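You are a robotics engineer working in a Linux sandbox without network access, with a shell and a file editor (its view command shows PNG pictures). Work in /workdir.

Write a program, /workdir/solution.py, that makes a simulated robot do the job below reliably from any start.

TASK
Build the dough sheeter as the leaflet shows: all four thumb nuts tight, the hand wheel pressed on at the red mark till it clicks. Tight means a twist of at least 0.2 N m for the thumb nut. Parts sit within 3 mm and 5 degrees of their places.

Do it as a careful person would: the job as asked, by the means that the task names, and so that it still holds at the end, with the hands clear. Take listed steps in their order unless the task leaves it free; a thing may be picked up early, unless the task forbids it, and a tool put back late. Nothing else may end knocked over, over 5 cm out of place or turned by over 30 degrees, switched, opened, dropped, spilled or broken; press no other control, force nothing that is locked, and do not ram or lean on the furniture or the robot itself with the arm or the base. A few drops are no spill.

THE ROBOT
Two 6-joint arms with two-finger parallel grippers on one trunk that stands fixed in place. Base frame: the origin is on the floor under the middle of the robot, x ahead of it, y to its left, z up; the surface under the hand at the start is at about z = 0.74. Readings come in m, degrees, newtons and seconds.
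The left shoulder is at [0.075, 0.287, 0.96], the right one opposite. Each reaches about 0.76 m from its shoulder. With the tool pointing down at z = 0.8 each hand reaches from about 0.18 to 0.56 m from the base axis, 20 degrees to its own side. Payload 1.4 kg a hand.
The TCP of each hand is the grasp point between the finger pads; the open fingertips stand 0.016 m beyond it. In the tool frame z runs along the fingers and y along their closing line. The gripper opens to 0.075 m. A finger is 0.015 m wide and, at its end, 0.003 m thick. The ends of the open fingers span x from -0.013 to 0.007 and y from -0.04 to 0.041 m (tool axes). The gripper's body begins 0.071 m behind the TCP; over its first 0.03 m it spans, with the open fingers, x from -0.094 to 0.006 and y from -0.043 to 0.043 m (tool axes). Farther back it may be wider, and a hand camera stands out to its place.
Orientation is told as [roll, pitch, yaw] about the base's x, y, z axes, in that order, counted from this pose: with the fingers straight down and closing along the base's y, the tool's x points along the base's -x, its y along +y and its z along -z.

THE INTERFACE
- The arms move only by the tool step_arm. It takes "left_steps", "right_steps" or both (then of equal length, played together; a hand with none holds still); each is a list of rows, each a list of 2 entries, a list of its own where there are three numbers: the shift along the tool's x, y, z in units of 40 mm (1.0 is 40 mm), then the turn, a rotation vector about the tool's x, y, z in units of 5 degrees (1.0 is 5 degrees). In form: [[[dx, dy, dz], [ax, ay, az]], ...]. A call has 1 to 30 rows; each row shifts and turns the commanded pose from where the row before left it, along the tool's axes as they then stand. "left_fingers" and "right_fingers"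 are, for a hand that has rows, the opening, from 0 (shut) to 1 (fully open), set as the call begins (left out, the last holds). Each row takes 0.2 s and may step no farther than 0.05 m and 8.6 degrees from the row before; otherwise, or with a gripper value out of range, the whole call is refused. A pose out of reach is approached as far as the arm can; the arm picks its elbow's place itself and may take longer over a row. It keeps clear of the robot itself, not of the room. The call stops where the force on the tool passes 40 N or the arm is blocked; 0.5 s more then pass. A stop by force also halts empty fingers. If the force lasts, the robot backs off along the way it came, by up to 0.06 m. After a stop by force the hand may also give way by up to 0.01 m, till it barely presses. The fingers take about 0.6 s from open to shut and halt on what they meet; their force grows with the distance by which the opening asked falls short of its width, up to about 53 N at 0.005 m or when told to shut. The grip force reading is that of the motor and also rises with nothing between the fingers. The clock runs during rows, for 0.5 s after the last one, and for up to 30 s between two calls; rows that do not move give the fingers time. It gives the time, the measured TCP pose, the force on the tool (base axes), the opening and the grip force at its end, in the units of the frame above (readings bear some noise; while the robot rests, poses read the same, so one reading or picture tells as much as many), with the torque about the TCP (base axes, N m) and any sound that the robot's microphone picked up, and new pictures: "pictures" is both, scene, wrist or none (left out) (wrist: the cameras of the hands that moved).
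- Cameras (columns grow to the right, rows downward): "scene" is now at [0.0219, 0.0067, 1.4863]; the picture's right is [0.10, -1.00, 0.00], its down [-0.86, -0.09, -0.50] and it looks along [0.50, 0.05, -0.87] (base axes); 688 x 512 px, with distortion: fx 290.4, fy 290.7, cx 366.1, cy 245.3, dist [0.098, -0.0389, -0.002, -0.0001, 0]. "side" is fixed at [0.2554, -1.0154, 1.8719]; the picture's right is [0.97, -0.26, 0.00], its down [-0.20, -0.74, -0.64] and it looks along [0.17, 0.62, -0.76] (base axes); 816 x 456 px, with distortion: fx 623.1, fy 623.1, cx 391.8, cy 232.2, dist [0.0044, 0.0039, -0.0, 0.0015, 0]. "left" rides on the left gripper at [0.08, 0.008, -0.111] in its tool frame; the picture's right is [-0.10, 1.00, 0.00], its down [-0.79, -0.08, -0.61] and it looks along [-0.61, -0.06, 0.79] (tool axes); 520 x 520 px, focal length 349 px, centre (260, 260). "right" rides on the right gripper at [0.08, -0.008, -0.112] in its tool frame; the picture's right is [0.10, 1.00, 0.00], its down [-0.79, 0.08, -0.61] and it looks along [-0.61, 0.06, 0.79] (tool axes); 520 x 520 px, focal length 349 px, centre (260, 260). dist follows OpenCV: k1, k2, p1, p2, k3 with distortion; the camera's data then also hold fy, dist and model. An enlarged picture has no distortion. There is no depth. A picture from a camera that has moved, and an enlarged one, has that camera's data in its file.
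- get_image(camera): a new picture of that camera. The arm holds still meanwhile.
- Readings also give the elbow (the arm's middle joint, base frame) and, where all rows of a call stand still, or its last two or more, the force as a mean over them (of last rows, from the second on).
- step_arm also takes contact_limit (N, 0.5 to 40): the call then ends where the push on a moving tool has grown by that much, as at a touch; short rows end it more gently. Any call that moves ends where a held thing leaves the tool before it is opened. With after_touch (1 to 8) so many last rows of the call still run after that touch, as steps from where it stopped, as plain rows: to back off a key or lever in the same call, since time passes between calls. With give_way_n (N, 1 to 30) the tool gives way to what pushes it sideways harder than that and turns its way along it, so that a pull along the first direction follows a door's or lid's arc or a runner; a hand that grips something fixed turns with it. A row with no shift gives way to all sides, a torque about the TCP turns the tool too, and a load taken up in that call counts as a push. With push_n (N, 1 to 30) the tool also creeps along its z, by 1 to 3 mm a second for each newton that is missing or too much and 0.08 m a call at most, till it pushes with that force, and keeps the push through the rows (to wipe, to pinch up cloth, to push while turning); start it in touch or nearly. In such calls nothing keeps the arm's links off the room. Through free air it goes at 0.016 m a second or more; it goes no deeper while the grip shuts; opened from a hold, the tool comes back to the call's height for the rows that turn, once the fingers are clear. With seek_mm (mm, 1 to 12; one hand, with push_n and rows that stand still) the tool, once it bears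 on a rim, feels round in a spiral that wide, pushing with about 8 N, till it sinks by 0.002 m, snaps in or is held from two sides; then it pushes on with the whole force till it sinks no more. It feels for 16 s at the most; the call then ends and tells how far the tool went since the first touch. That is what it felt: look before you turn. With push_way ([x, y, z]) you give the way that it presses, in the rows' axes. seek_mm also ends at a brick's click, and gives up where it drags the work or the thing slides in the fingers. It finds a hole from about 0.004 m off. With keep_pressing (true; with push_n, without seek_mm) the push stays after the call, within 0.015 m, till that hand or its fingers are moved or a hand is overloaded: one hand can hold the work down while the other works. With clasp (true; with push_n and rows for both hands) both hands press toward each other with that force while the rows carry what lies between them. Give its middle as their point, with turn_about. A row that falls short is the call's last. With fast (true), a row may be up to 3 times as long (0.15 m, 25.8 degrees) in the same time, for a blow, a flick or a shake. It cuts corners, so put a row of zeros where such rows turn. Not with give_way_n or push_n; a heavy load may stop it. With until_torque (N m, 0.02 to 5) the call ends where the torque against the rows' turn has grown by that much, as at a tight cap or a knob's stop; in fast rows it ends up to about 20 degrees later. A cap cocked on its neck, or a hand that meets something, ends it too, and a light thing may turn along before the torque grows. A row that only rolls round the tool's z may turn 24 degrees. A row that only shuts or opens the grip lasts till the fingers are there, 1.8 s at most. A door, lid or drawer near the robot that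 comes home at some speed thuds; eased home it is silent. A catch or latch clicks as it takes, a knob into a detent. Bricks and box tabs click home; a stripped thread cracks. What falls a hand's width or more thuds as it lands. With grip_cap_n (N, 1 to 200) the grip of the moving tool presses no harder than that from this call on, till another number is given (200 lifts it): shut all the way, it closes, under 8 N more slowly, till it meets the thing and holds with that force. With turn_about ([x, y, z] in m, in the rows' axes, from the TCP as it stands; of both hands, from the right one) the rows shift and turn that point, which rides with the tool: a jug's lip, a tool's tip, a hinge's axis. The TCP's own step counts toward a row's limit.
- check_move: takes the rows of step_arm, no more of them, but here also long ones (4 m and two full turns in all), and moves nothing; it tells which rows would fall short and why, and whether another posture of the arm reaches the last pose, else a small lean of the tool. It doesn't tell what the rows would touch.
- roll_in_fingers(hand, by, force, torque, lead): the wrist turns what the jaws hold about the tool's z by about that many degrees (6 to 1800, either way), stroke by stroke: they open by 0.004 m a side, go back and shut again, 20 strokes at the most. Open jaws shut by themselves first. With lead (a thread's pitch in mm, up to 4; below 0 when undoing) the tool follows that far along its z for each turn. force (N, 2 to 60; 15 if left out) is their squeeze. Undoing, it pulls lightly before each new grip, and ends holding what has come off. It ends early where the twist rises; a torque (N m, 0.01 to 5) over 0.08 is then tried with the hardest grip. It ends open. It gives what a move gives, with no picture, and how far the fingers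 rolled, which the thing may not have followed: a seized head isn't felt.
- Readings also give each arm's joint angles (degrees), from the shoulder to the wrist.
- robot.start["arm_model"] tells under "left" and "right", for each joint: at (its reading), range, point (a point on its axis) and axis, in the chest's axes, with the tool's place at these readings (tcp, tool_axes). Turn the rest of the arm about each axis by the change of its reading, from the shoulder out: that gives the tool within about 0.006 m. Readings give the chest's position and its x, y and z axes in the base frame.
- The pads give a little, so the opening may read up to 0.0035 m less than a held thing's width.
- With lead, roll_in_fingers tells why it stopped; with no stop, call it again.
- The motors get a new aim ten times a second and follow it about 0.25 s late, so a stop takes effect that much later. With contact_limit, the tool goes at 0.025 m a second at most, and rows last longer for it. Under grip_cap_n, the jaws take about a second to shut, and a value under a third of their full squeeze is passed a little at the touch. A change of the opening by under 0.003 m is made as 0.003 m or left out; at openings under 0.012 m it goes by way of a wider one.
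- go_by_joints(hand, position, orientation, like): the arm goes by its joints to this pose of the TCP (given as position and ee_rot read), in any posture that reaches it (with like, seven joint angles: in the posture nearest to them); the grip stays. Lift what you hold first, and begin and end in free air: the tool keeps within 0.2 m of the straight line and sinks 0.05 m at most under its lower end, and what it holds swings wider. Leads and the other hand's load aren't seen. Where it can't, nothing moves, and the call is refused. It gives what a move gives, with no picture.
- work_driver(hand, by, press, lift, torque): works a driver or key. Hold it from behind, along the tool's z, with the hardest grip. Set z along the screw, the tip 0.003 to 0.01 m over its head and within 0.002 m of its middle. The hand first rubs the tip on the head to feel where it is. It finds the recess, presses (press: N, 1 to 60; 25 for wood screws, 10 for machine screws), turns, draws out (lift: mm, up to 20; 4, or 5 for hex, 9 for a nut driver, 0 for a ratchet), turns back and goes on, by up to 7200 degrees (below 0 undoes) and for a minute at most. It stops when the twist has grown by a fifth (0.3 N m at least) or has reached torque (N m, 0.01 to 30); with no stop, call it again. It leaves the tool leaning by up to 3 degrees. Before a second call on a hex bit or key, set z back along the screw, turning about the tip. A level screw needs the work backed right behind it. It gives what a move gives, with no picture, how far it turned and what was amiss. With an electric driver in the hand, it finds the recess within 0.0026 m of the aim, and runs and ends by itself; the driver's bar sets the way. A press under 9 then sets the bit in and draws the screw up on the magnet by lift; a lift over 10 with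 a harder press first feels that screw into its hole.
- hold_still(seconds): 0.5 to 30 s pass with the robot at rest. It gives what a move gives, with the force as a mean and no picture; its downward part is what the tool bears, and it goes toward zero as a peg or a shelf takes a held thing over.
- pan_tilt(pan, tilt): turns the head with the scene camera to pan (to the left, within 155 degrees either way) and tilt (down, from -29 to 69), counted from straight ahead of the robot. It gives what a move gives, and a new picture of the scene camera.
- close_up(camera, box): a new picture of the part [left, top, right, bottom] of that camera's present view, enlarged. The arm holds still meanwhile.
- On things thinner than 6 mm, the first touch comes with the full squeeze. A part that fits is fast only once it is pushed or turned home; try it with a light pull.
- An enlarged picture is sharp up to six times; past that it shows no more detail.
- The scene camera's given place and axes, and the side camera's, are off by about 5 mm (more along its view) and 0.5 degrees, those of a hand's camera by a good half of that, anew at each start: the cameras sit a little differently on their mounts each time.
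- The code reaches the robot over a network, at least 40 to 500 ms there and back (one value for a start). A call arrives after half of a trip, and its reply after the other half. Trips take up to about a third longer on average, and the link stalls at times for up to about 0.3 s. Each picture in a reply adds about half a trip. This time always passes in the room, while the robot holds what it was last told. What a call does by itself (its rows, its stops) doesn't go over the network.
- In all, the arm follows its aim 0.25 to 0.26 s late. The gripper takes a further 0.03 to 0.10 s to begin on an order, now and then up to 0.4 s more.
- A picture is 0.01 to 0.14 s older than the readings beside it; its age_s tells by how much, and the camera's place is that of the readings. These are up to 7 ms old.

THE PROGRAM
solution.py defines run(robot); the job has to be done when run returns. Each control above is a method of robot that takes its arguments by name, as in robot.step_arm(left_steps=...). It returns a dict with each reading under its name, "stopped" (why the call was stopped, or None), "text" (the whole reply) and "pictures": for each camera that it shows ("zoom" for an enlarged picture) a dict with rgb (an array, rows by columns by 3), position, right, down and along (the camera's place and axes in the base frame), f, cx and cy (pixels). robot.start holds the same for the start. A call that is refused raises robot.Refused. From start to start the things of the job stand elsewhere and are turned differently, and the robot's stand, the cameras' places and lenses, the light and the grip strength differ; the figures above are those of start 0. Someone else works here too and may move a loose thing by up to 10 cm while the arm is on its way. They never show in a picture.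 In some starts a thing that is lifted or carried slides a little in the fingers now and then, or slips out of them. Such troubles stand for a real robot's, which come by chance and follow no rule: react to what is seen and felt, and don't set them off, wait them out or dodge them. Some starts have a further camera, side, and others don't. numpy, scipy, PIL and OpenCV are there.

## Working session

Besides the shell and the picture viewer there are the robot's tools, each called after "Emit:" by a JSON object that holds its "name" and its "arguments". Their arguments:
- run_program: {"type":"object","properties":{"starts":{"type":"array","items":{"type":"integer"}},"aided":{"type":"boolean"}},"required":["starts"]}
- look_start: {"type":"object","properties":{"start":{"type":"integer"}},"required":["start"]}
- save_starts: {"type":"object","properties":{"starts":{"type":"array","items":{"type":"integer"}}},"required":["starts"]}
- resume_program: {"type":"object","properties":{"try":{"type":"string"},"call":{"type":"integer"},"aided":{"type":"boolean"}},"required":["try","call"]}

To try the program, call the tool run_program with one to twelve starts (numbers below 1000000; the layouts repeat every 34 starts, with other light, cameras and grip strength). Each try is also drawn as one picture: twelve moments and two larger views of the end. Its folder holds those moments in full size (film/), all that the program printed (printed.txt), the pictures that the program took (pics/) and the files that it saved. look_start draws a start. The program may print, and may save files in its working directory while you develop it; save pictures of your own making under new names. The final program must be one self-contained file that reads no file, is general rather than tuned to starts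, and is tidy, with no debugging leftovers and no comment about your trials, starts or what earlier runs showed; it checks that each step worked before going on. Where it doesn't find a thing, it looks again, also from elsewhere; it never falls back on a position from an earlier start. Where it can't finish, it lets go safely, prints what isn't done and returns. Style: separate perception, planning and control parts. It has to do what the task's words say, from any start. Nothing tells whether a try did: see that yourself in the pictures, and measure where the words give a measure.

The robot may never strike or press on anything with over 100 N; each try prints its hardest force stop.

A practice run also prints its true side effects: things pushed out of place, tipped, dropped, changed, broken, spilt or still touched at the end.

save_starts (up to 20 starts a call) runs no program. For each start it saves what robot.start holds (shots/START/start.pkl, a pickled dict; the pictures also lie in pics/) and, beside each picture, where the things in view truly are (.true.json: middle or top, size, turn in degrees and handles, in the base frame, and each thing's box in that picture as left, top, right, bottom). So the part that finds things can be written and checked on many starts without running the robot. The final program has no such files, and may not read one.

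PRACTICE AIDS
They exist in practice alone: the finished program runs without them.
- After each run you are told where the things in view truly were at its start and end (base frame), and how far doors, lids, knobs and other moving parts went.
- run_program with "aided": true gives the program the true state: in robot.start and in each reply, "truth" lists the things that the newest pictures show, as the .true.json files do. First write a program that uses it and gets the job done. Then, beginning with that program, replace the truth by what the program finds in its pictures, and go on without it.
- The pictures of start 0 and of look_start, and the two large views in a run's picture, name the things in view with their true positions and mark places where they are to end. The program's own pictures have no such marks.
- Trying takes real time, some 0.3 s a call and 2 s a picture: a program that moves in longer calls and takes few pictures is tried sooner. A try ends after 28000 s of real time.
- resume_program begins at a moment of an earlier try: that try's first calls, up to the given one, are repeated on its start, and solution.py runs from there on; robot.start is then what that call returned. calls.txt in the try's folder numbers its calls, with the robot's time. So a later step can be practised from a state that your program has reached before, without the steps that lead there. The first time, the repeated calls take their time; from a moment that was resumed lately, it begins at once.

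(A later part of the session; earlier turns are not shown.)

```bash
cd /workdir; cat src/j_steps.py; cat src/b_parts.py
```

```text
# ======================================================================================
# The job
# ======================================================================================

SEATED_TORQUE, LEAST_TORQUE, TIGHT_TORQUE, TIGHTENING_STEP = 0.13, 0.25, 0.4, 5 * DEG
SHAFT_END = 19 * MM
MOST_MOVES, MOST_SETBACKS, EASY_PULL = 30, 7, 4
PECK, PECK_GAP = 10 * MM, 3.5 * MM
PECK_SPOTS = [[(0, 0)] + [(1.8 * MM, a) for a in (0, 180, 60, 240, 120, 300)],
              [(3.3 * MM, a) for a in (0, 180, 30, 210, 150, 330, 60, 240, 120, 300, 90, 270)],
              [(1.6 * MM, a) for a in (30, 210, 150, 330, 90, 270)]]


class Job(Workshop):
    """The steps of the leaflet, and what is done when one of them goes wrong."""

    def peck_around(self, arm, way, spots):
        """From where the held part has met something, tries the tool at spots across way; tells if it went in."""
        met = arm.pose
        arm.settle(shifted(met, -PECK_GAP * way), 0.8 * MM, 2)
        beyond = PECK - (met - arm.pose)[:3, 3] @ way
        for k, spot in enumerate(spots):
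            aside = spot - arm.pose[:3, 3]
            arm.nudge([-PECK / 2 * way * (k > 0)] * 2 + [aside - (aside @ way) * way] + [PECK / 3 * way] * 3)
            if (arm.pose - met)[:3, 3] @ way > max(0.45 * beyond, 2.3 * MM):
                return True
        arm.nudge([-PECK / 2 * way] * 2)
        return False

    def work_in(self, arm, goal, way, meets, stop):
        """Brings the held part along way till it is short of goal by stop; its counterpart begins short of goal by meets.

        Gives the goal, put right across way by where the part has gone in.
        """
        def miss():
            return (arm.pose @ arm.grip - goal)[:3, 3]

        for spots in PECK_SPOTS:
            self.align(arm, shifted(goal, -(meets + 4 * MM) * way))
            arm.glide(shifted(goal, -stop * way) @ inverse(arm.grip), 0.15, contact_limit=15)
            view = self.look(arm, touching=True)
            short, enough = -miss() @ way, (meets + stop) / 2
            if short > enough:
                ray = unit((arm.pose @ arm.grip - view.pose)[:3, 3])
                deeper = np.clip(short - meets + 0.5 * MM, -2 * MM, 2 * MM) / max(ray @ way, 0.6)
                middle, across = arm.pose[:3, 3] - miss() - deeper * ray, unit(ray - (ray @ way) * way)
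                if not self.peck_around(arm, way, [middle + radius * rot_of(angle * DEG * way) @ across for radius, angle in spots]):
                    continue
                self.look(arm, touching=True)
                enough = max(enough, min(short, meets + MM) - 3 * MM)
            if -miss() @ way <= enough:
                return shifted(goal, miss() - (miss() @ way) * way)
            arm.glide(shifted(arm.pose, -PECK * way))
        raise Setback('the part does not go in')

    def lower_onto(self, arm, seat, leg):
        """Lowers the held part onto its studs or pins, or into its notches."""
        top = {'board': PIN_TOP, 'plain': 68, 'drive': 112}.get(seat.kind, STUD_TOP)
        meets = self.world.base.at[2] + top * MM - leg.goal[2, 3]
        self.travel(arm, arm.model.joints_for(shifted(leg.goal, seat.entry) @ inverse(arm.grip))[0])
        if seat.entry[2] > meets + 0.02:
            self.look(arm)
            arm.glide(shifted(leg.goal, (meets + 8 * MM) * UP) @ inverse(arm.grip))
        first, *deeper = [h for h in (meets - 11 * MM, meets - 45 * MM) if h > leg.drop + 4 * MM] + [leg.drop]
        self.slide_down(arm, seat, self.work_in(arm, leg.goal, -UP, meets, first), deeper)

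    def slide_down(self, arm, seat, goal, heights):
        """Takes a part that is on its way in down to these heights above goal, lets it go and sees that it is seated."""
        part = arm.part
        for height in heights:
            for _ in range(3):
                stopped = arm.glide(shifted(goal, height * UP) @ inverse(arm.grip), 0.15, contact_limit=15)
                self.look(arm, touching=True)
                if not stopped and (arm.pose @ arm.grip - goal)[2, 3] < height + 5 * MM:
                    break
        self.let_go(arm, min(self.world.base.pose @ seat.poses, key=lambda pose: gap_between(pose, goal)[1]), 'mounted')
        self.lift(arm)
        if self.look(arm).shares.get(part, 0) < FOUND_SHARE:
            self.check_seated(part)

    def ease(self, part, seat, goal):
        """Grips a part that has jammed on its studs and sets it level; one that no hand gets at is left to the nuts."""
        leg = self.planner(part).easing_leg(goal)
        if leg is None:
            part.pose, part.state = goal, 'mounted'
            return
        part.failures.append(leg)
        arm = self.use(leg.hand)
        if self.take(arm, part, leg):
            self.slide_down(arm, seat, shifted(goal, (part.pose - goal)[:3, 3] * (1, 1, 0)), [leg.drop + MM, leg.drop - MM])

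    def check_seated(self, part):
        """Has the head take a look at a part that was let go over its seat."""
        for arm in self.arms.values():
            self.park(arm)
        view = self.head_view(part.at, 0.21)
        if place_camera(view, self.world.standing(), (), HeadEye.DOUBT) and view.shares.get(part, 1) < FOUND_SHARE:
            part.state = 'lost'
            raise Setback('the part is not in its seat')

    def tighten(self, arm, nut, angle):
        """With the hardest grip, turns a nut on by small steps, by that angle at most; gives the twist that it took."""
        arm.set_opening(0)
        torques = [0.0]
        while len(torques) * TIGHTENING_STEP < angle and np.mean(torques[-2:]) < TIGHT_TORQUE:
            if len(torques) > 3 and max(torques) < SEATED_TORQUE:
                break
            arm.turn_about(nut.at, -TIGHTENING_STEP)
            torques.append(arm.reads('torque')[2])
        arm.set_opening(NUT_OPENING)
        return np.convolve(torques, (0.5, 0.5)).max()

    def screw_down(self, nut, seat):
        """Runs a nut that sits on its stud down with a light grip, stroke by stroke, and tightens it."""
        top = (self.world.base.pose @ seat.poses[0])[:3, 3]
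        stroke = plan_stroke(self.planner(nut), top, self.busy)
        if stroke is None:
            raise Setback('no hand can turn the nut')
        arm = self.use(stroke.hand)

        def arc(first, last, sink=0.0):
            angles = span(first, last, 20 * DEG)
            return np.array([frame(nut.at - sink * k / (len(angles) - 1) * UP, rot_z(-a)) @ stroke.start for k, a in enumerate(angles)])

        for pose in arc(stroke.angle, 0)[[0, -1]]:
            self.hover(arm, pose, (0.025, 0.015), NUT_OPENING)
            self.look(arm)
        arm.glide(arc(0, 0)[0], 0.2)
        self.look(arm)
        arm.settle(arc(0, 0)[0], 0.7 * MM, 2)
        descent, run, twists = THREAD_PITCH * stroke.angle / (2 * np.pi), top[2] - nut.at[2], []
        while run < 1.6 * THREAD_LENGTH:
            sink = np.clip(THREAD_LENGTH - run, 0, descent)
            stopped = arm.twirl(arc(0, stroke.angle, sink), NUT_PINCH)
            if stopped or arm.reads('grasp_force') < 5:
                raise Setback(stopped or 'the fingers miss the nut')
            nut.pose, run = shifted(nut.pose, -sink * UP), run + descent
            seated = arm.reads('torque')[2] > SEATED_TORQUE or run > 1.1 * THREAD_LENGTH
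            arm.twirl(arc(stroke.angle, 0), NUT_OPENING)
            if seated and run > 0.7 * THREAD_LENGTH:
                arm.settle(arc(0, 0)[0], 0.7 * MM, 2)
                twists.append(self.tighten(arm, nut, min(stroke.angle, 50 * DEG)))
                if twists[-1] > 0.85 * TIGHT_TORQUE or sum(twist > LEAST_TORQUE for twist in twists) > 1:
                    nut.pose = frame(top - THREAD_LENGTH * UP, nut.pose[:3, :3])
                    self.lift(arm)
                    return self.look(arm)
                arm.settle(arc(0, 0)[0], 0.7 * MM, 3)
        raise Setback('the nut does not get tight')

    def press_on(self, arm, seat, leg):
        """Slides the held wheel onto the shaft and presses till it clicks."""
        entry = self.world.base.pose[:3, :3] @ seat.entry
        way = -unit(entry)
        self.travel(arm, arm.model.joints_for(shifted(leg.goal, entry) @ inverse(arm.grip))[0])
        goal = self.work_in(arm, leg.goal, way, SHAFT_END, 7 * MM)
        self.link.heard = ''
        for _ in range(3):
            arm.glide(goal @ inverse(arm.grip), 0.1)
            pushes = 0
            while pushes < 20 and not self.link.heard:
                pushes += 1
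                if arm.nudge([2 * MM * way, 0 * way]):
                    pushes = 0
                    break
            if pushes:
                arm.nudge([-2 * MM * way] * pushes)
            if self.link.heard:
                break
        else:
            raise Setback('the wheel does not click')
        self.look(arm, touching=True)
        arm.settle(goal @ inverse(arm.grip), 0.7 * MM, 2)
        self.let_go(arm, leg.goal, 'mounted', FINGER_GAP)
        arm.glide(shifted(arm.pose, -0.035 * way))
        self.look(arm)

    def carry_out(self, part, leg, seat):
        """Takes a part and brings it where the leg ends."""
        arm = self.use(leg.hand)
        try:
            if not self.take(arm, part, leg):
                return
            self.pick_up(arm)
            if not leg.final:
                self.put_down(arm, leg.goal)
            elif seat.kind == 'wheel':
                self.press_on(arm, seat, arm.leg)
            else:
                self.lower_onto(arm, seat, arm.leg)
        except Setback:
            if part.state != 'lost':
                part.failures.append(leg)
            raise

    def free(self, part, seat):
        """Draws a part to where a hand can take it, or first moves away a loose part that is in its way."""
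        planner = self.planner(part)
        pull, at_hand = plan_pull(planner), any(np.isfinite(planner.picks(hand, part.pose)[0]).any() for hand in SIDE)
        if at_hand or pull is None or pull.cost > EASY_PULL:
            move = plan_clearing(self.world, self.models, part, seat, -np.inf if at_hand else pull.cost if pull else np.inf)
            if move:
                return self.carry_out(*move, None)
        if pull is None:
            raise Setback('no hand gets at the part')
        self.drag(part, pull)

    def advance(self, seat):
        """Brings a part one leg nearer to its seat; one that has fallen goes first."""
        parts = self.world.of_kind(seat.kind, 'loose')
        parts = [part for part in parts if part.askew] or parts
        if not parts:
            raise Setback('the part is not to be seen')
        for part in parts:
            goal = pose_below(self.world.base, seat, part)
            if goal is not None:
                return self.ease(part, seat, goal)
        legs = [(part, leg) for part in parts for leg in [self.planner(part).next_leg(seat)] if leg]
        if legs:
            self.carry_out(*min(legs, key=lambda pair: pair[1].cost), seat)
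        elif any(np.isfinite(self.planner(parts[0]).mounts(hand, seat)[0]).any() for hand in SIDE):
            self.free(min(parts, key=lambda part: min(np.linalg.norm(part.at - arm_root(hand)) for hand in SIDE)), seat)
        else:
            raise Setback('no hand gets at the seat')

    def withdraw(self):
        """Puts back what a hand still holds and takes the hands clear."""
        for arm in self.arms.values():
            if arm.part:
                self.lay_aside(arm)
            elif not self.is_parked(arm):
                if arm.opening > 3 * MM and arm.reads('grasp_force') > 10:
                    arm.set_opening(arm.opening + FINGER_GAP)
                self.lift(arm)
            self.park(arm)

    def complete(self, seat):
        """Does one step of the leaflet, with fresh looks and new tries where it goes wrong; tells if it is done."""
        before, setbacks, upset = self.world.assembly(), 0, False
        for _ in range(MOST_MOVES):
            try:
                if upset:
                    self.withdraw()
                    self.survey(seat if len(self.world.assembly()) == len(before) else None)
                    upset = False
                placed = [part for part in self.world.assembly() if part not in before]
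                if not placed:
                    self.advance(seat)
                    continue
                if seat.kind == 'nut':
                    self.screw_down(placed[0], seat)
                return True
            except TROUBLES as setback:
                print(f'{seat.name}: {setback}')
                setbacks, upset = setbacks + 1, True
                if setbacks > MOST_SETBACKS:
                    break
        return False

    def prepare(self):
        """Finds the base and all parts; what the head does not find is looked for with the hands."""
        self.clear_view()
        self.survey()
        if self.world.unseen():
            self.survey()
        if not self.world.of_kind('base'):
            raise Setback('the base is not to be seen')
        for kind, count in self.world.unseen().items():
            for _ in range(count):
                self.world.add(kind, self.world.base.pose).state = 'lost'
        if self.world.lost():
            self.survey()

    def finish(self):
        """Leaves the hands empty and clear."""
        for _ in range(3):
            try:
                return self.withdraw()
            except TROUBLES as setback:
                print(f'taking the hands clear: {setback}')


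def run(robot):
    job, steps = Job(robot), leaflet_steps()
    undone = list(steps)
    try:
        job.prepare()
        for seat in steps:
            if job.complete(seat):
                undone = [other for other in undone if other is not seat]
            elif seat.kind != 'nut':
                break
    except TROUBLES as setback:
        print(setback)
    job.finish()
    print('Not done: ' + ', '.join(seat.name for seat in undone) if undone else 'The sheeter is built.')


# ======================================================================================
# The kit: shapes (long side along x, foot at z = 0) and places on the base
# ======================================================================================

CORNERS = list(itertools.product((-1, 1), (-1, 1)))
PLATE_TOP = 12
STUD_X, STUD_Y, STUD_TOP = 28, 105, 128
POST_X, POST_Y, POST_TOP, PIN_TOP = 56, 55, 52, 60


def base_shape():
    shape = Shape(3).box(-89.6, 89.6, -129.5, 129.5, 0, 10.5).box(-87, 87, -127, 127, 0, PLATE_TOP, False)
    shape.rectangle(-82, -50, -125.5, -93.5, PLATE_TOP)
    shape.spacing = 1.5 * MM
    for a, b in CORNERS:
        shape.cylinder((a * POST_X, b * POST_Y, PLATE_TOP), 11, POST_TOP - PLATE_TOP - 0.3, rings=(1,))
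        shape.cylinder((a * POST_X, b * POST_Y, POST_TOP), 3.9, PIN_TOP - POST_TOP - 2, rings=())
        shape.cylinder((a * STUD_X, b * STUD_Y, PLATE_TOP), 5, 108 - PLATE_TOP, rings=())
        shape.cylinder((a * STUD_X, b * STUD_Y, 109), 4, STUD_TOP - 110, rings=())
        shape.ring((a * STUD_X, b * STUD_Y, STUD_TOP), 3)
    return shape


def block_shape():
    shape = Shape(1.5).box(-40, 40, -12, 12, 0, 21, False).rectangle(-40, 40, -12, 12, 0)
    for a in (-1, 1):
        shape.box(*sorted((a * 7.8, a * 40)), -12, 12, 0, 36, False).ring((a * STUD_X, 0, 36), 5.2).ring((a * STUD_X, 0, 0), 5.4)
        shape.loop([(a * 8.2, -12, 36), (a * 40, -12, 36), (a * 40, 12, 36), (a * 8.2, 12, 36)])
        shape.line((-4, a * 12, 21), (4, a * 12, 21))
        for b in (-12, 12):
            shape.line((a * 40, b, 0), (a * 40, b, 36)).line((a * 7.8, b, 26), (a * 7.8, b, 34)).line((a * 4, b, 21), (a * 7.5, b, 24.5))
    return shape


def bar_shape(height):
    shape = Shape(1.5).box(-39.8, 39.8, -11.8, 11.8, 0.25, height - 0.25)
    for x, z in itertools.product((-STUD_X, STUD_X), (0, height)):
        shape.ring((x, 0, z), 5.4)
    return shape


def board_shape():
    shape = Shape(2).box(-85, 85, -29, 29, 0, 8, False).rectangle(-85, 85, -29, 29, 0.3)
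    for a in (-1, 1):
        lip = sorted((a * 85, a * 77.2))
        shape.box(*lip, -29, 29, 8, 18, False).rectangle(*lip, -29, 29, 17.7)
        shape.ring((a * POST_Y, 0, 7.9), 4.4).ring((a * POST_Y, 0, 0.1), 4.4)
        shape.line((a * 77.2, -29, 8), (a * 77.2, 29, 8)).line((-77, a * 29, 7.8), (77, a * 29, 7.8))
        for b in (-29, 29):
            shape.line((a * 85, b, 0), (a * 85, b, 18))
    return shape


def guard_shape():
    shape = Shape(2.5).box(-120, 120, -42, 42, 0.2, 3.8).box(-44.3, 44.3, -7.9, 7.9, 4, 27)
    for a, b in CORNERS:
        shape.ring((a * STUD_Y, b * STUD_X, 4), 5.3).ring((a * STUD_Y, b * STUD_X, 0), 5.3)
    return shape


def nut_shape():
    return Shape(1.5).cylinder((0, 0, 4), 13.1, 10).cylinder((0, 0, 0), 8.3, 4, rings=(0,)).ring((0, 0, 14), 4).ring((0, 0, 0), 4.2)


def roller_shape(driven):
    """A roller's origin lies on its axis; the red collar is at +x."""
    shape = Shape(2.5).cylinder((-90.5, 0, 0), 20, 181, 0).cylinder((-120.5, 0, 0), 6.9, 30, 0, rings=(0,))
    shape.cylinder((90.5, 0, 0), 6.9, 30, 0, rings=() if driven else (1,))
    if driven:
        shape.cylinder((120.5, 0, 0), 10.8, 9, 0).cylinder((129.5, 0, 0), 6.9, 19.5, 0, rings=(1,))
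    return shape


def wheel_shape():
    shape = Shape(2).ring((0, 0, 10.6), 49.1).ring((0, 0, 2), 49.9).ring((0, 0, 10.6), 39).ring((0, 0, 2), 39)
    shape.cylinder((0, 0, 0), 13.5, 25.3, rings=(1,)).cylinder((44, 0, 16), 8.2, 27, rings=(1,))
    for k, side in itertools.product(range(3), (-4.5, 4.5)):
        shape.line(rot_z(k * 120 * DEG) @ (15, side, 8.3), rot_z(k * 120 * DEG) @ (38, side, 8.3))
    shape.box(0, 40, -4.4, 4.4, 1, 8.2, False)
    return shape.hoop(44.5, 5.2, 1, 11)


def cradle_shape():
    shape = Shape(3).box(-60, 60, -64, 64, 0, 6, False)
    for y in (-61, -18, 18, 61):
        shape.box(-60, 60, y - 3, y + 3, 0, 14, False)
    return shape


def leaflet_shape():
    """The leaflet's face; it stands on its -x edge and leans back."""
    return Shape(6).box(0, 298, -210, 210, -3, 0, False).rectangle(0, 298, -210, 210, 0)


LEAFLET_LEAN = frame((0, 0, 2 * MM), rot_y(-60 * DEG))
SHAPES = {'base': base_shape(), 'cradle': cradle_shape(), 'block': block_shape(), 'spacer': bar_shape(8), 'clamp': bar_shape(16),
          'board': board_shape(), 'guard': guard_shape(), 'nut': nut_shape(), 'wheel': wheel_shape(),
          'plain': roller_shape(False), 'drive': roller_shape(True), 'leaflet': leaflet_shape()}


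def all_of(first, second):
    return (first[:, None] @ second).reshape(-1, 4, 4)


# The poses in which a part looks and serves the same.
EITHER_END, ANY_ROLL = spins(2, (0, 180)), spins(0, range(0, 360, 6))
ALIKE = {'block': EITHER_END, 'board': EITHER_END, 'guard': EITHER_END, 'wheel': spins(2, (0,)), 'nut': spins(2, range(0, 360, 6)),
         'plain': all_of(EITHER_END, ANY_ROLL), 'drive': ANY_ROLL,
         **{bar: all_of(EITHER_END, frame(SHAPES[bar].middle) @ spins(0, (0, 180)) @ frame(-SHAPES[bar].middle)) for bar in ('spacer', 'clamp')}}

# The ways in which a part can lie on the table: how many quarter turns each is from upright, and the part's rotation then.
ON_SIDE, ON_END, UPSIDE_DOWN = rot_x(90 * DEG), rot_y(90 * DEG), rot_x(180 * DEG)
FACES = {kind: [(0, np.eye(3))] for kind in ALIKE}
FACES['block'] += [(1, ON_SIDE), (1, ON_END), (2, UPSIDE_DOWN)]
FACES['spacer'] += [(1, ON_END), (2, ON_SIDE)]
FACES['clamp'] += [(1, ON_END), (2, ON_SIDE)]
FACES['nut'] += [(1, ON_SIDE), (2, UPSIDE_DOWN)]
FACES['board'] += [(1, ON_SIDE), (2, UPSIDE_DOWN)]


def grounded(kind, rot, place=(0, 0), height=0.0):
    """The pose of a part so rotated that touches the level of height, with its middle over a place."""
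    shape = SHAPES[kind]
    return frame(np.r_[place - (rot @ shape.middle)[:2], height - (shape.skin @ rot[2]).min()], rot)


def nearest_rest(kind, pose):
    """For a part in any pose: the quarter turns of the face that is most downward, the like pose that goes by that
    face, and the pose that the part takes when it is laid flat on the table on that face."""
    alike, ups = pose @ ALIKE[kind], np.array([rot[2] for _, rot in FACES[kind]])
    k, face = np.unravel_index(np.argmax(alike[:, 2, :3] @ ups.T), (len(alike), len(ups)))
    rot = alike[k, :3, :3]
    level = turn_between(rot @ ups[face], UP) @ rot
    return FACES[kind][face][0], alike[k], grounded(kind, level, carry(pose, SHAPES[kind].middle)[:2], TABLE_Z)
```

Emit:
{"name": "run_program", "arguments": {"starts": [5,10], "aided": true}}

```text
start 5: the program ran to its end; ended at 2267 s after 1197 calls; force stops 0; side effects: none; picture: runs/033_start5/film.png
truly, at the start (base frame, m): sheeter base middle [0.512, 0.187, 0.804], turned -91.0 degrees; bearing block middle [0.351, -0.066, 0.758], turned -13.0 degrees; bearing block middle [0.385, -0.302, 0.758], turned -124.0 degrees; bearing block middle [0.391, -0.186, 0.758], turned -101.0 degrees; bearing block middle [0.375, -0.235, 0.758], turned -88.0 degrees; gap spacer middle [0.518, -0.179, 0.744], turned -135.0 degrees; clamp bar middle [0.485, -0.086, 0.748], turned 81.0 degrees; dough board middle [0.65, 0.235, 0.749], turned -90.0 degrees; gap spacer middle [0.758, -0.133, 0.744], turned 9.0 degrees; clamp bar middle [0.498, -0.014, 0.748], turned -78.0 degrees; dough board middle [0.656, 0.029, 0.749], turned -85.0 degrees; plain roller middle [0.508, 0.456, 0.766], turned -91.0 degrees; drive roller middle [0.522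, 0.378, 0.766], turned -91.0 degrees; roller guard middle [0.537, 0.634, 0.754], turned 15.0 degrees; thumb nut middle [0.36, 0.273, 0.747], turned -5.0 degrees; thumb nut middle [0.379, 0.218, 0.747], turned 22.0 degrees
truly, at the end (base frame, m): sheeter base middle [0.512, 0.187, 0.804], turned -91.0 degrees; bearing block middle [0.515, 0.292, 0.77], turned 89.0 degrees; bearing block middle [0.51, 0.083, 0.814], turned -91.0 degrees; bearing block middle [0.511, 0.082, 0.77], turned -91.0 degrees; bearing block middle [0.515, 0.292, 0.814], turned -91.0 degrees; gap spacer middle [0.514, 0.292, 0.792], turned -91.0 degrees; clamp bar middle [0.515, 0.292, 0.84], turned 89.0 degrees; dough board middle [0.568, 0.186, 0.801], turned -91.0 degrees; gap spacer middle [0.51, 0.083, 0.792], turned -91.0 degrees; clamp bar middle [0.51, 0.083, 0.84], turned -91.0 degrees; dough board middle [0.456, 0.189, 0.801], turned -91.0 degrees; plain roller middle [0.513, 0.189, 0.78], turned 179.0 degrees; drive roller middle [0.513, 0.174, 0.824], turned 179.0 degrees; roller guard middle [0.513, 0.187, 0.862], turned -91.0 degrees; thumb nut middle [0.482, 0.083, 0.859], turned -37.0 degrees; thumb nut middle [0.486, 0.293, 0.859], turned -16.0 degrees
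lower bearing block away from the red mark: the part is not where it was
plain roller: the part is not in its seat
drive roller: the part is not in its seat
drive roller: the part is not in its seat
roller guard: the base is not where it was
roller guard: the base is not where it was
thumb nut 1: the part slipped out of the fingers
ALL DONE
calls 1197 real 4688 s

start 10: the program ran to its end; ended at 1422 s after 893 calls; force stops 0; side effects: none; picture: runs/033_start10/film.png
truly, at the start (base frame, m): sheeter base middle [0.554, 0.162, 0.804], turned -90.0 degrees; bearing block middle [0.484, -0.255, 0.758], turned 178.0 degrees; bearing block middle [0.56, -0.008, 0.758], turned 82.0 degrees; bearing block middle [0.612, -0.286, 0.758], turned 46.0 degrees; bearing block middle [0.536, -0.245, 0.758], turned 7.0 degrees; gap spacer middle [0.423, -0.015, 0.744], turned -81.0 degrees; clamp bar middle [0.489, -0.09, 0.748], turned 93.0 degrees; dough board middle [0.692, 0.218, 0.749], turned -91.0 degrees; gap spacer middle [0.449, -0.158, 0.744], turned -43.0 degrees; clamp bar middle [0.396, -0.283, 0.748], turned 73.0 degrees; dough board middle [0.694, 0.011, 0.749], turned -90.0 degrees; plain roller middle [0.494, 0.441, 0.766], turned -92.0 degrees; drive roller middle [0.506, 0.363, 0.766], turned -92.0 degrees; roller guard middle [0.531, 0.591, 0.754], turned 144.0 degrees; thumb nut middle [0.405, 0.278, 0.747], turned -13.0 degrees; thumb nut middle [0.4, 0.224, 0.747], turned -106.0 degrees
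truly, at the end (base frame, m): sheeter base middle [0.554, 0.162, 0.804], turned -90.0 degrees; bearing block middle [0.555, 0.058, 0.77], turned 90.0 degrees; bearing block middle [0.555, 0.267, 0.77], turned 90.0 degrees; bearing block middle [0.554, 0.058, 0.814], turned 90.0 degrees; bearing block middle [0.554, 0.268, 0.814], turned 90.0 degrees; gap spacer middle [0.554, 0.267, 0.792], turned -90.0 degrees; clamp bar middle [0.555, 0.268, 0.84], turned 90.0 degrees; dough board middle [0.61, 0.162, 0.801], turned -90.0 degrees; gap spacer middle [0.555, 0.058, 0.792], turned -90.0 degrees; clamp bar middle [0.554, 0.058, 0.84], turned 90.0 degrees; dough board middle [0.499, 0.163, 0.801], turned -90.0 degrees; plain roller middle [0.555, 0.164, 0.78], turned 0.0 degrees; drive roller middle [0.554, 0.149, 0.824], turned 180.0 degrees; roller guard middle [0.555, 0.164, 0.862], turned 90.0 degrees; thumb nut middle [0.526, 0.057, 0.859], turned -44.0 degrees; thumb nut middle [0.582, 0.267, 0.859], turned 165.0 degrees
roller guard: the base is not where it was
thumb nut 2: stopped in row 5 (left hand): the held thing left the tool; the commanded pose is now the measured one
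thumb nut 4: stopped in row 9 (left hand): the held thing left the tool; the commanded pose is now the measured one
ALL DONE
calls 893 real 2966 s
```

```bash
cd /workdir; for s in 5 10; do echo == $s; grep -n -E "^[A-Z]|MOVED|HUNT" runs/033_start$s/log.txt | grep -v WORLD | cut -c1-170 | grep -v -E "^[0-9]+:(CHECKPOINT)" | awk '{printf "%s | ", $0} NR%1==0{print ""}' | grep -E "SETBACK|MOVED|HUNT|COMPLETE|DRAG|FREE|PECK|EASE|LAY|PUT"; done; ls runs/033_start5; cat runs/033_start5/printed.txt | tail -20
```

```text
== 5
6:COMPLETE lower bearing block away from the red mark | 
17:   MOVED bearing block [351 -66 758] -> [403 -92 758] yaw -13.0 -12.0 tilt 0 | 
21:SETBACK in take the part is not where it was | 
28:HUNT block[352 -62 740]  lower bearing block away from the red mark | 
29:  HUNT1 block views1 6s found0 | 
36:  HUNT1 block views2 7s found1 | 
69:   MOVED bearing block [515 292 798] -> [515 292 770] yaw 89.0 89.0 tilt 0 | 
75:COMPLETE lower bearing block at the red mark | 
118:   MOVED bearing block [510 83 781] -> [510 82 770] yaw -91.0 -91.0 tilt 0 | 
124:COMPLETE plain roller | 
165:SETBACK in check_seated the part is not in its seat | 
166:SETBACK in lower_onto the part is not in its seat | 
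169:HUNT plain[515 190 780]  plain roller | 
170:  HUNT3 plain views1 4s found0 | 
176:  HUNT3 plain views2 6s found1 | 
182:COMPLETE far dough board | 
197:PUT_DOWN left  | 
245:PECK_AROUND left   | 
290:PECK_AROUND left   | 
340:PECK_AROUND left   | 
352:COMPLETE near dough board | 
370:PUT_DOWN right  | 
429:COMPLETE gap spacer away from the red mark | 
446:PUT_DOWN right  | 
490:   MOVED gap spacer [514 292 810] -> [514 292 792] yaw -91.0 -91.0 tilt 0 | 
496:COMPLETE gap spacer at the red mark | 
497:FREE spacer[757 -132 740] gap spacer at the red mark | 
511:PUT_DOWN right  | 
522:FREE spacer[757 -132 740] gap spacer at the red mark | 
523:DRAG spacer[757 -132 740] pull right cost2.5 8N way[-97 -23 0] z[0.74 0.18 -0.64] | 
534:   MOVED gap spacer [758 -133 744] -> [696 -139 744] yaw 9.0 1.0 tilt 0 | 
536:   MOVED gap spacer [696 -139 744] -> [693 -139 744] yaw 1.0 -1.0 tilt 0 | 
543:FREE spacer[696 -139 740] gap spacer at the red mark | 
544:DRAG spacer[696 -139 740] pull right cost-0.3 3N way[-87 -22 0] z[0.67 0.17 -0.72] | 
557:   MOVED gap spacer [693 -139 744] -> [629 -149 744] yaw -1.0 -2.0 tilt 0 | 
559:   MOVED gap spacer [629 -149 744] -> [626 -150 744] yaw -2.0 -2.0 tilt 0 | 
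561:   MOVED gap spacer [626 -150 744] -> [612 -153 744] yaw -2.0 -4.0 tilt 0 | 
567:FREE spacer[614 -152 740] gap spacer at the red mark | 
568:DRAG spacer[614 -152 740] pull right cost-1.0 3N way[-39 -10 0] z[0.67 0.18 -0.72] | 
581:   MOVED gap spacer [612 -153 744] -> [586 -156 744] yaw -4.0 -3.0 tilt 0 | 
583:   MOVED gap spacer [586 -156 744] -> [573 -159 744] yaw -3.0 -3.0 tilt 0 | 
640:   MOVED gap spacer [511 82 809] -> [510 83 792] yaw -91.0 -91.0 tilt 0 | 
646:COMPLETE upper bearing block away from the red mark | 
659:PUT_DOWN right  | 
713:COMPLETE upper bearing block at the red mark | 
756:COMPLETE drive roller | 
799:SETBACK in check_seated the part is not in its seat | 
800:SETBACK in lower_onto the part is not in its seat | 
803:HUNT drive[515 190 824]  drive roller | 
804:  HUNT5 drive views1 4s found0 | 
810:  HUNT5 drive views2 4s found1 | 
867:SETBACK in check_seated the part is not in its seat | 
868:SETBACK in lower_onto the part is not in its seat | 
871:HUNT drive[515 190 824]  drive roller | 
872:  HUNT7 drive views1 4s found0 | 
878:  HUNT7 drive views2 4s found1 | 
884:COMPLETE clamp bar away from the red mark | 
916:   MOVED clamp bar [514 291 853] -> [515 292 840] yaw 89.0 89.0 tilt 0 | 
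922:COMPLETE clamp bar at the red mark | 
967:   MOVED clamp bar [510 83 853] -> [510 83 840] yaw -92.0 -91.0 tilt 0 | 
973:COMPLETE roller guard | 
1002:SETBACK in lower_onto the base is not where it was | 
1004:LAY_ASIDE left | 
1007:PUT_DOWN left  | 
1020:HUNT guard[541 641 740]  roller guard | 
1021:  HUNT9 guard views1 12s found0 | 
1027:  HUNT9 guard views2 11s found1 | 
1053:SETBACK in lower_onto the base is not where it was | 
1055:LAY_ASIDE left | 
1058:PUT_DOWN left  | 
1072:HUNT guard[546 640 740]  roller guard | 
1073:  HUNT11 guard views1 11s found0 | 
1079:  HUNT11 guard views2 11s found1 | 
1098:PUT_DOWN left  | 
1106:   MOVED roller guard [437 631 757] -> [437 631 754] yaw 113.0 113.0 tilt 0 | 
1146:COMPLETE thumb nut 1 | 
1165:SETBACK in lower_onto the part slipped out of the fingers | 
1171:HUNT nut[432 85 860]  thumb nut 1 | 
1172:  HUNT13 nut views1 1s found0 | 
1179:  HUNT13 nut views2 2s found1 | 
1196:PUT_DOWN left  | 
1308:COMPLETE thumb nut 2 | 
1334:PECK_AROUND left   | 
1365:   MOVED thumb nut [482 83 867] -> [482 83 864] yaw -7.0 -11.0 tilt 0 | 
1380:   MOVED thumb nut [482 83 864] -> [482 83 861] yaw -11.0 -134.0 tilt 0 | 
1407:COMPLETE thumb nut 3 | 
1541:COMPLETE thumb nut 4 | 
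1574:PECK_AROUND left   | 
1601:   MOVED thumb nut [487 292 870] -> [486 293 867] yaw 21.0 20.0 tilt 0 | 
1627:   MOVED thumb nut [486 293 867] -> [486 293 864] yaw 20.0 -54.0 tilt 0 | 
1638:   MOVED thumb nut [486 293 864] -> [486 293 861] yaw -54.0 -124.0 tilt 0 | 
1665:COMPLETE hand wheel | 
1699:   MOVED drive roller [513 173 826] -> [513 175 824] yaw 179.0 179.0 tilt 90 | 
== 10
6:COMPLETE lower bearing block away from the red mark | 
52:   MOVED bearing block [554 267 793] -> [554 267 770] yaw 90.0 90.0 tilt 0 | 
58:COMPLETE lower bearing block at the red mark | 
114:   MOVED bearing block [554 57 784] -> [554 57 770] yaw 90.0 90.0 tilt 0 | 
120:COMPLETE plain roller | 
165:COMPLETE far dough board | 
182:PUT_DOWN left  | 
223:PECK_AROUND left   | 
236:COMPLETE near dough board | 
256:PUT_DOWN right  | 
292:   MOVED dough board [497 163 803] -> [499 163 801] yaw -90.0 -90.0 tilt 0 | 
298:COMPLETE gap spacer away from the red mark | 
335:   MOVED gap spacer [554 267 810] -> [554 267 792] yaw -90.0 -90.0 tilt 0 | 
341:COMPLETE gap spacer at the red mark | 
392:   MOVED gap spacer [555 58 812] -> [555 57 792] yaw -90.0 -90.0 tilt 0 | 
398:COMPLETE upper bearing block away from the red mark | 
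415:PUT_DOWN right  | 
464:COMPLETE upper bearing block at the red mark | 
506:COMPLETE drive roller | 
556:COMPLETE clamp bar away from the red mark | 
590:   MOVED clamp bar [553 268 853] -> [555 268 840] yaw 90.0 90.0 tilt 0 | 
596:COMPLETE clamp bar at the red mark | 
638:   MOVED clamp bar [553 57 854] -> [555 58 840] yaw 90.0 90.0 tilt 0 | 
644:COMPLETE roller guard | 
666:SETBACK in lower_onto the base is not where it was | 
668:LAY_ASIDE left | 
671:PUT_DOWN left  | 
726:COMPLETE thumb nut 1 | 
760:   MOVED thumb nut [583 267 869] -> [582 267 866] yaw -166.0 75.0 tilt 0 | 
776:   MOVED thumb nut [582 267 866] -> [582 267 863] yaw 75.0 -43.0 tilt 0 | 
792:   MOVED thumb nut [582 267 863] -> [582 267 860] yaw -43.0 76.0 tilt 0 | 
816:COMPLETE thumb nut 2 | 
868:   MOVED thumb nut [526 57 867] -> [526 57 864] yaw -14.0 -14.0 tilt 0 | 
883:   MOVED thumb nut [526 57 864] -> [526 57 861] yaw -14.0 -134.0 tilt 0 | 
897:SETBACK in screw_down stopped in row 5 (left hand): the held thing left the tool; the commanded pose is now the measured one | 
940:COMPLETE thumb nut 3 | 
1043:COMPLETE thumb nut 4 | 
1118:SETBACK in screw_down stopped in row 9 (left hand): the held thing left the tool; the commanded pose is now the measured one | 
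1151:COMPLETE hand wheel | 
calls.txt
ck_0.pkl
ck_1.pkl
ck_10.pkl
ck_11.pkl
ck_12.pkl
ck_13.pkl
ck_14.pkl
ck_15.pkl
ck_16.pkl
ck_17.pkl
ck_18.pkl
ck_2.pkl
ck_3.pkl
ck_4.pkl
ck_5.pkl
ck_6.pkl
ck_7.pkl
ck_8.pkl
ck_9.pkl
end.jpg
film
film.png
hunt01.pkl
hunt03.pkl
hunt05.pkl
hunt07.pkl
hunt09.pkl
hunt11.pkl
hunt13.pkl
log.txt
looks.pkl
ov
pics
printed.txt
solution.py
texts.txt
world.pkl
lower bearing block away from the red mark: the part is not where it was
plain roller: the part is not in its seat
drive roller: the part is not in its seat
drive roller: the part is not in its seat
roller guard: the base is not where it was
roller guard: the base is not where it was
thumb nut 1: the part slipped out of the fingers
ALL DONE
calls 1197 real 4688 s
```

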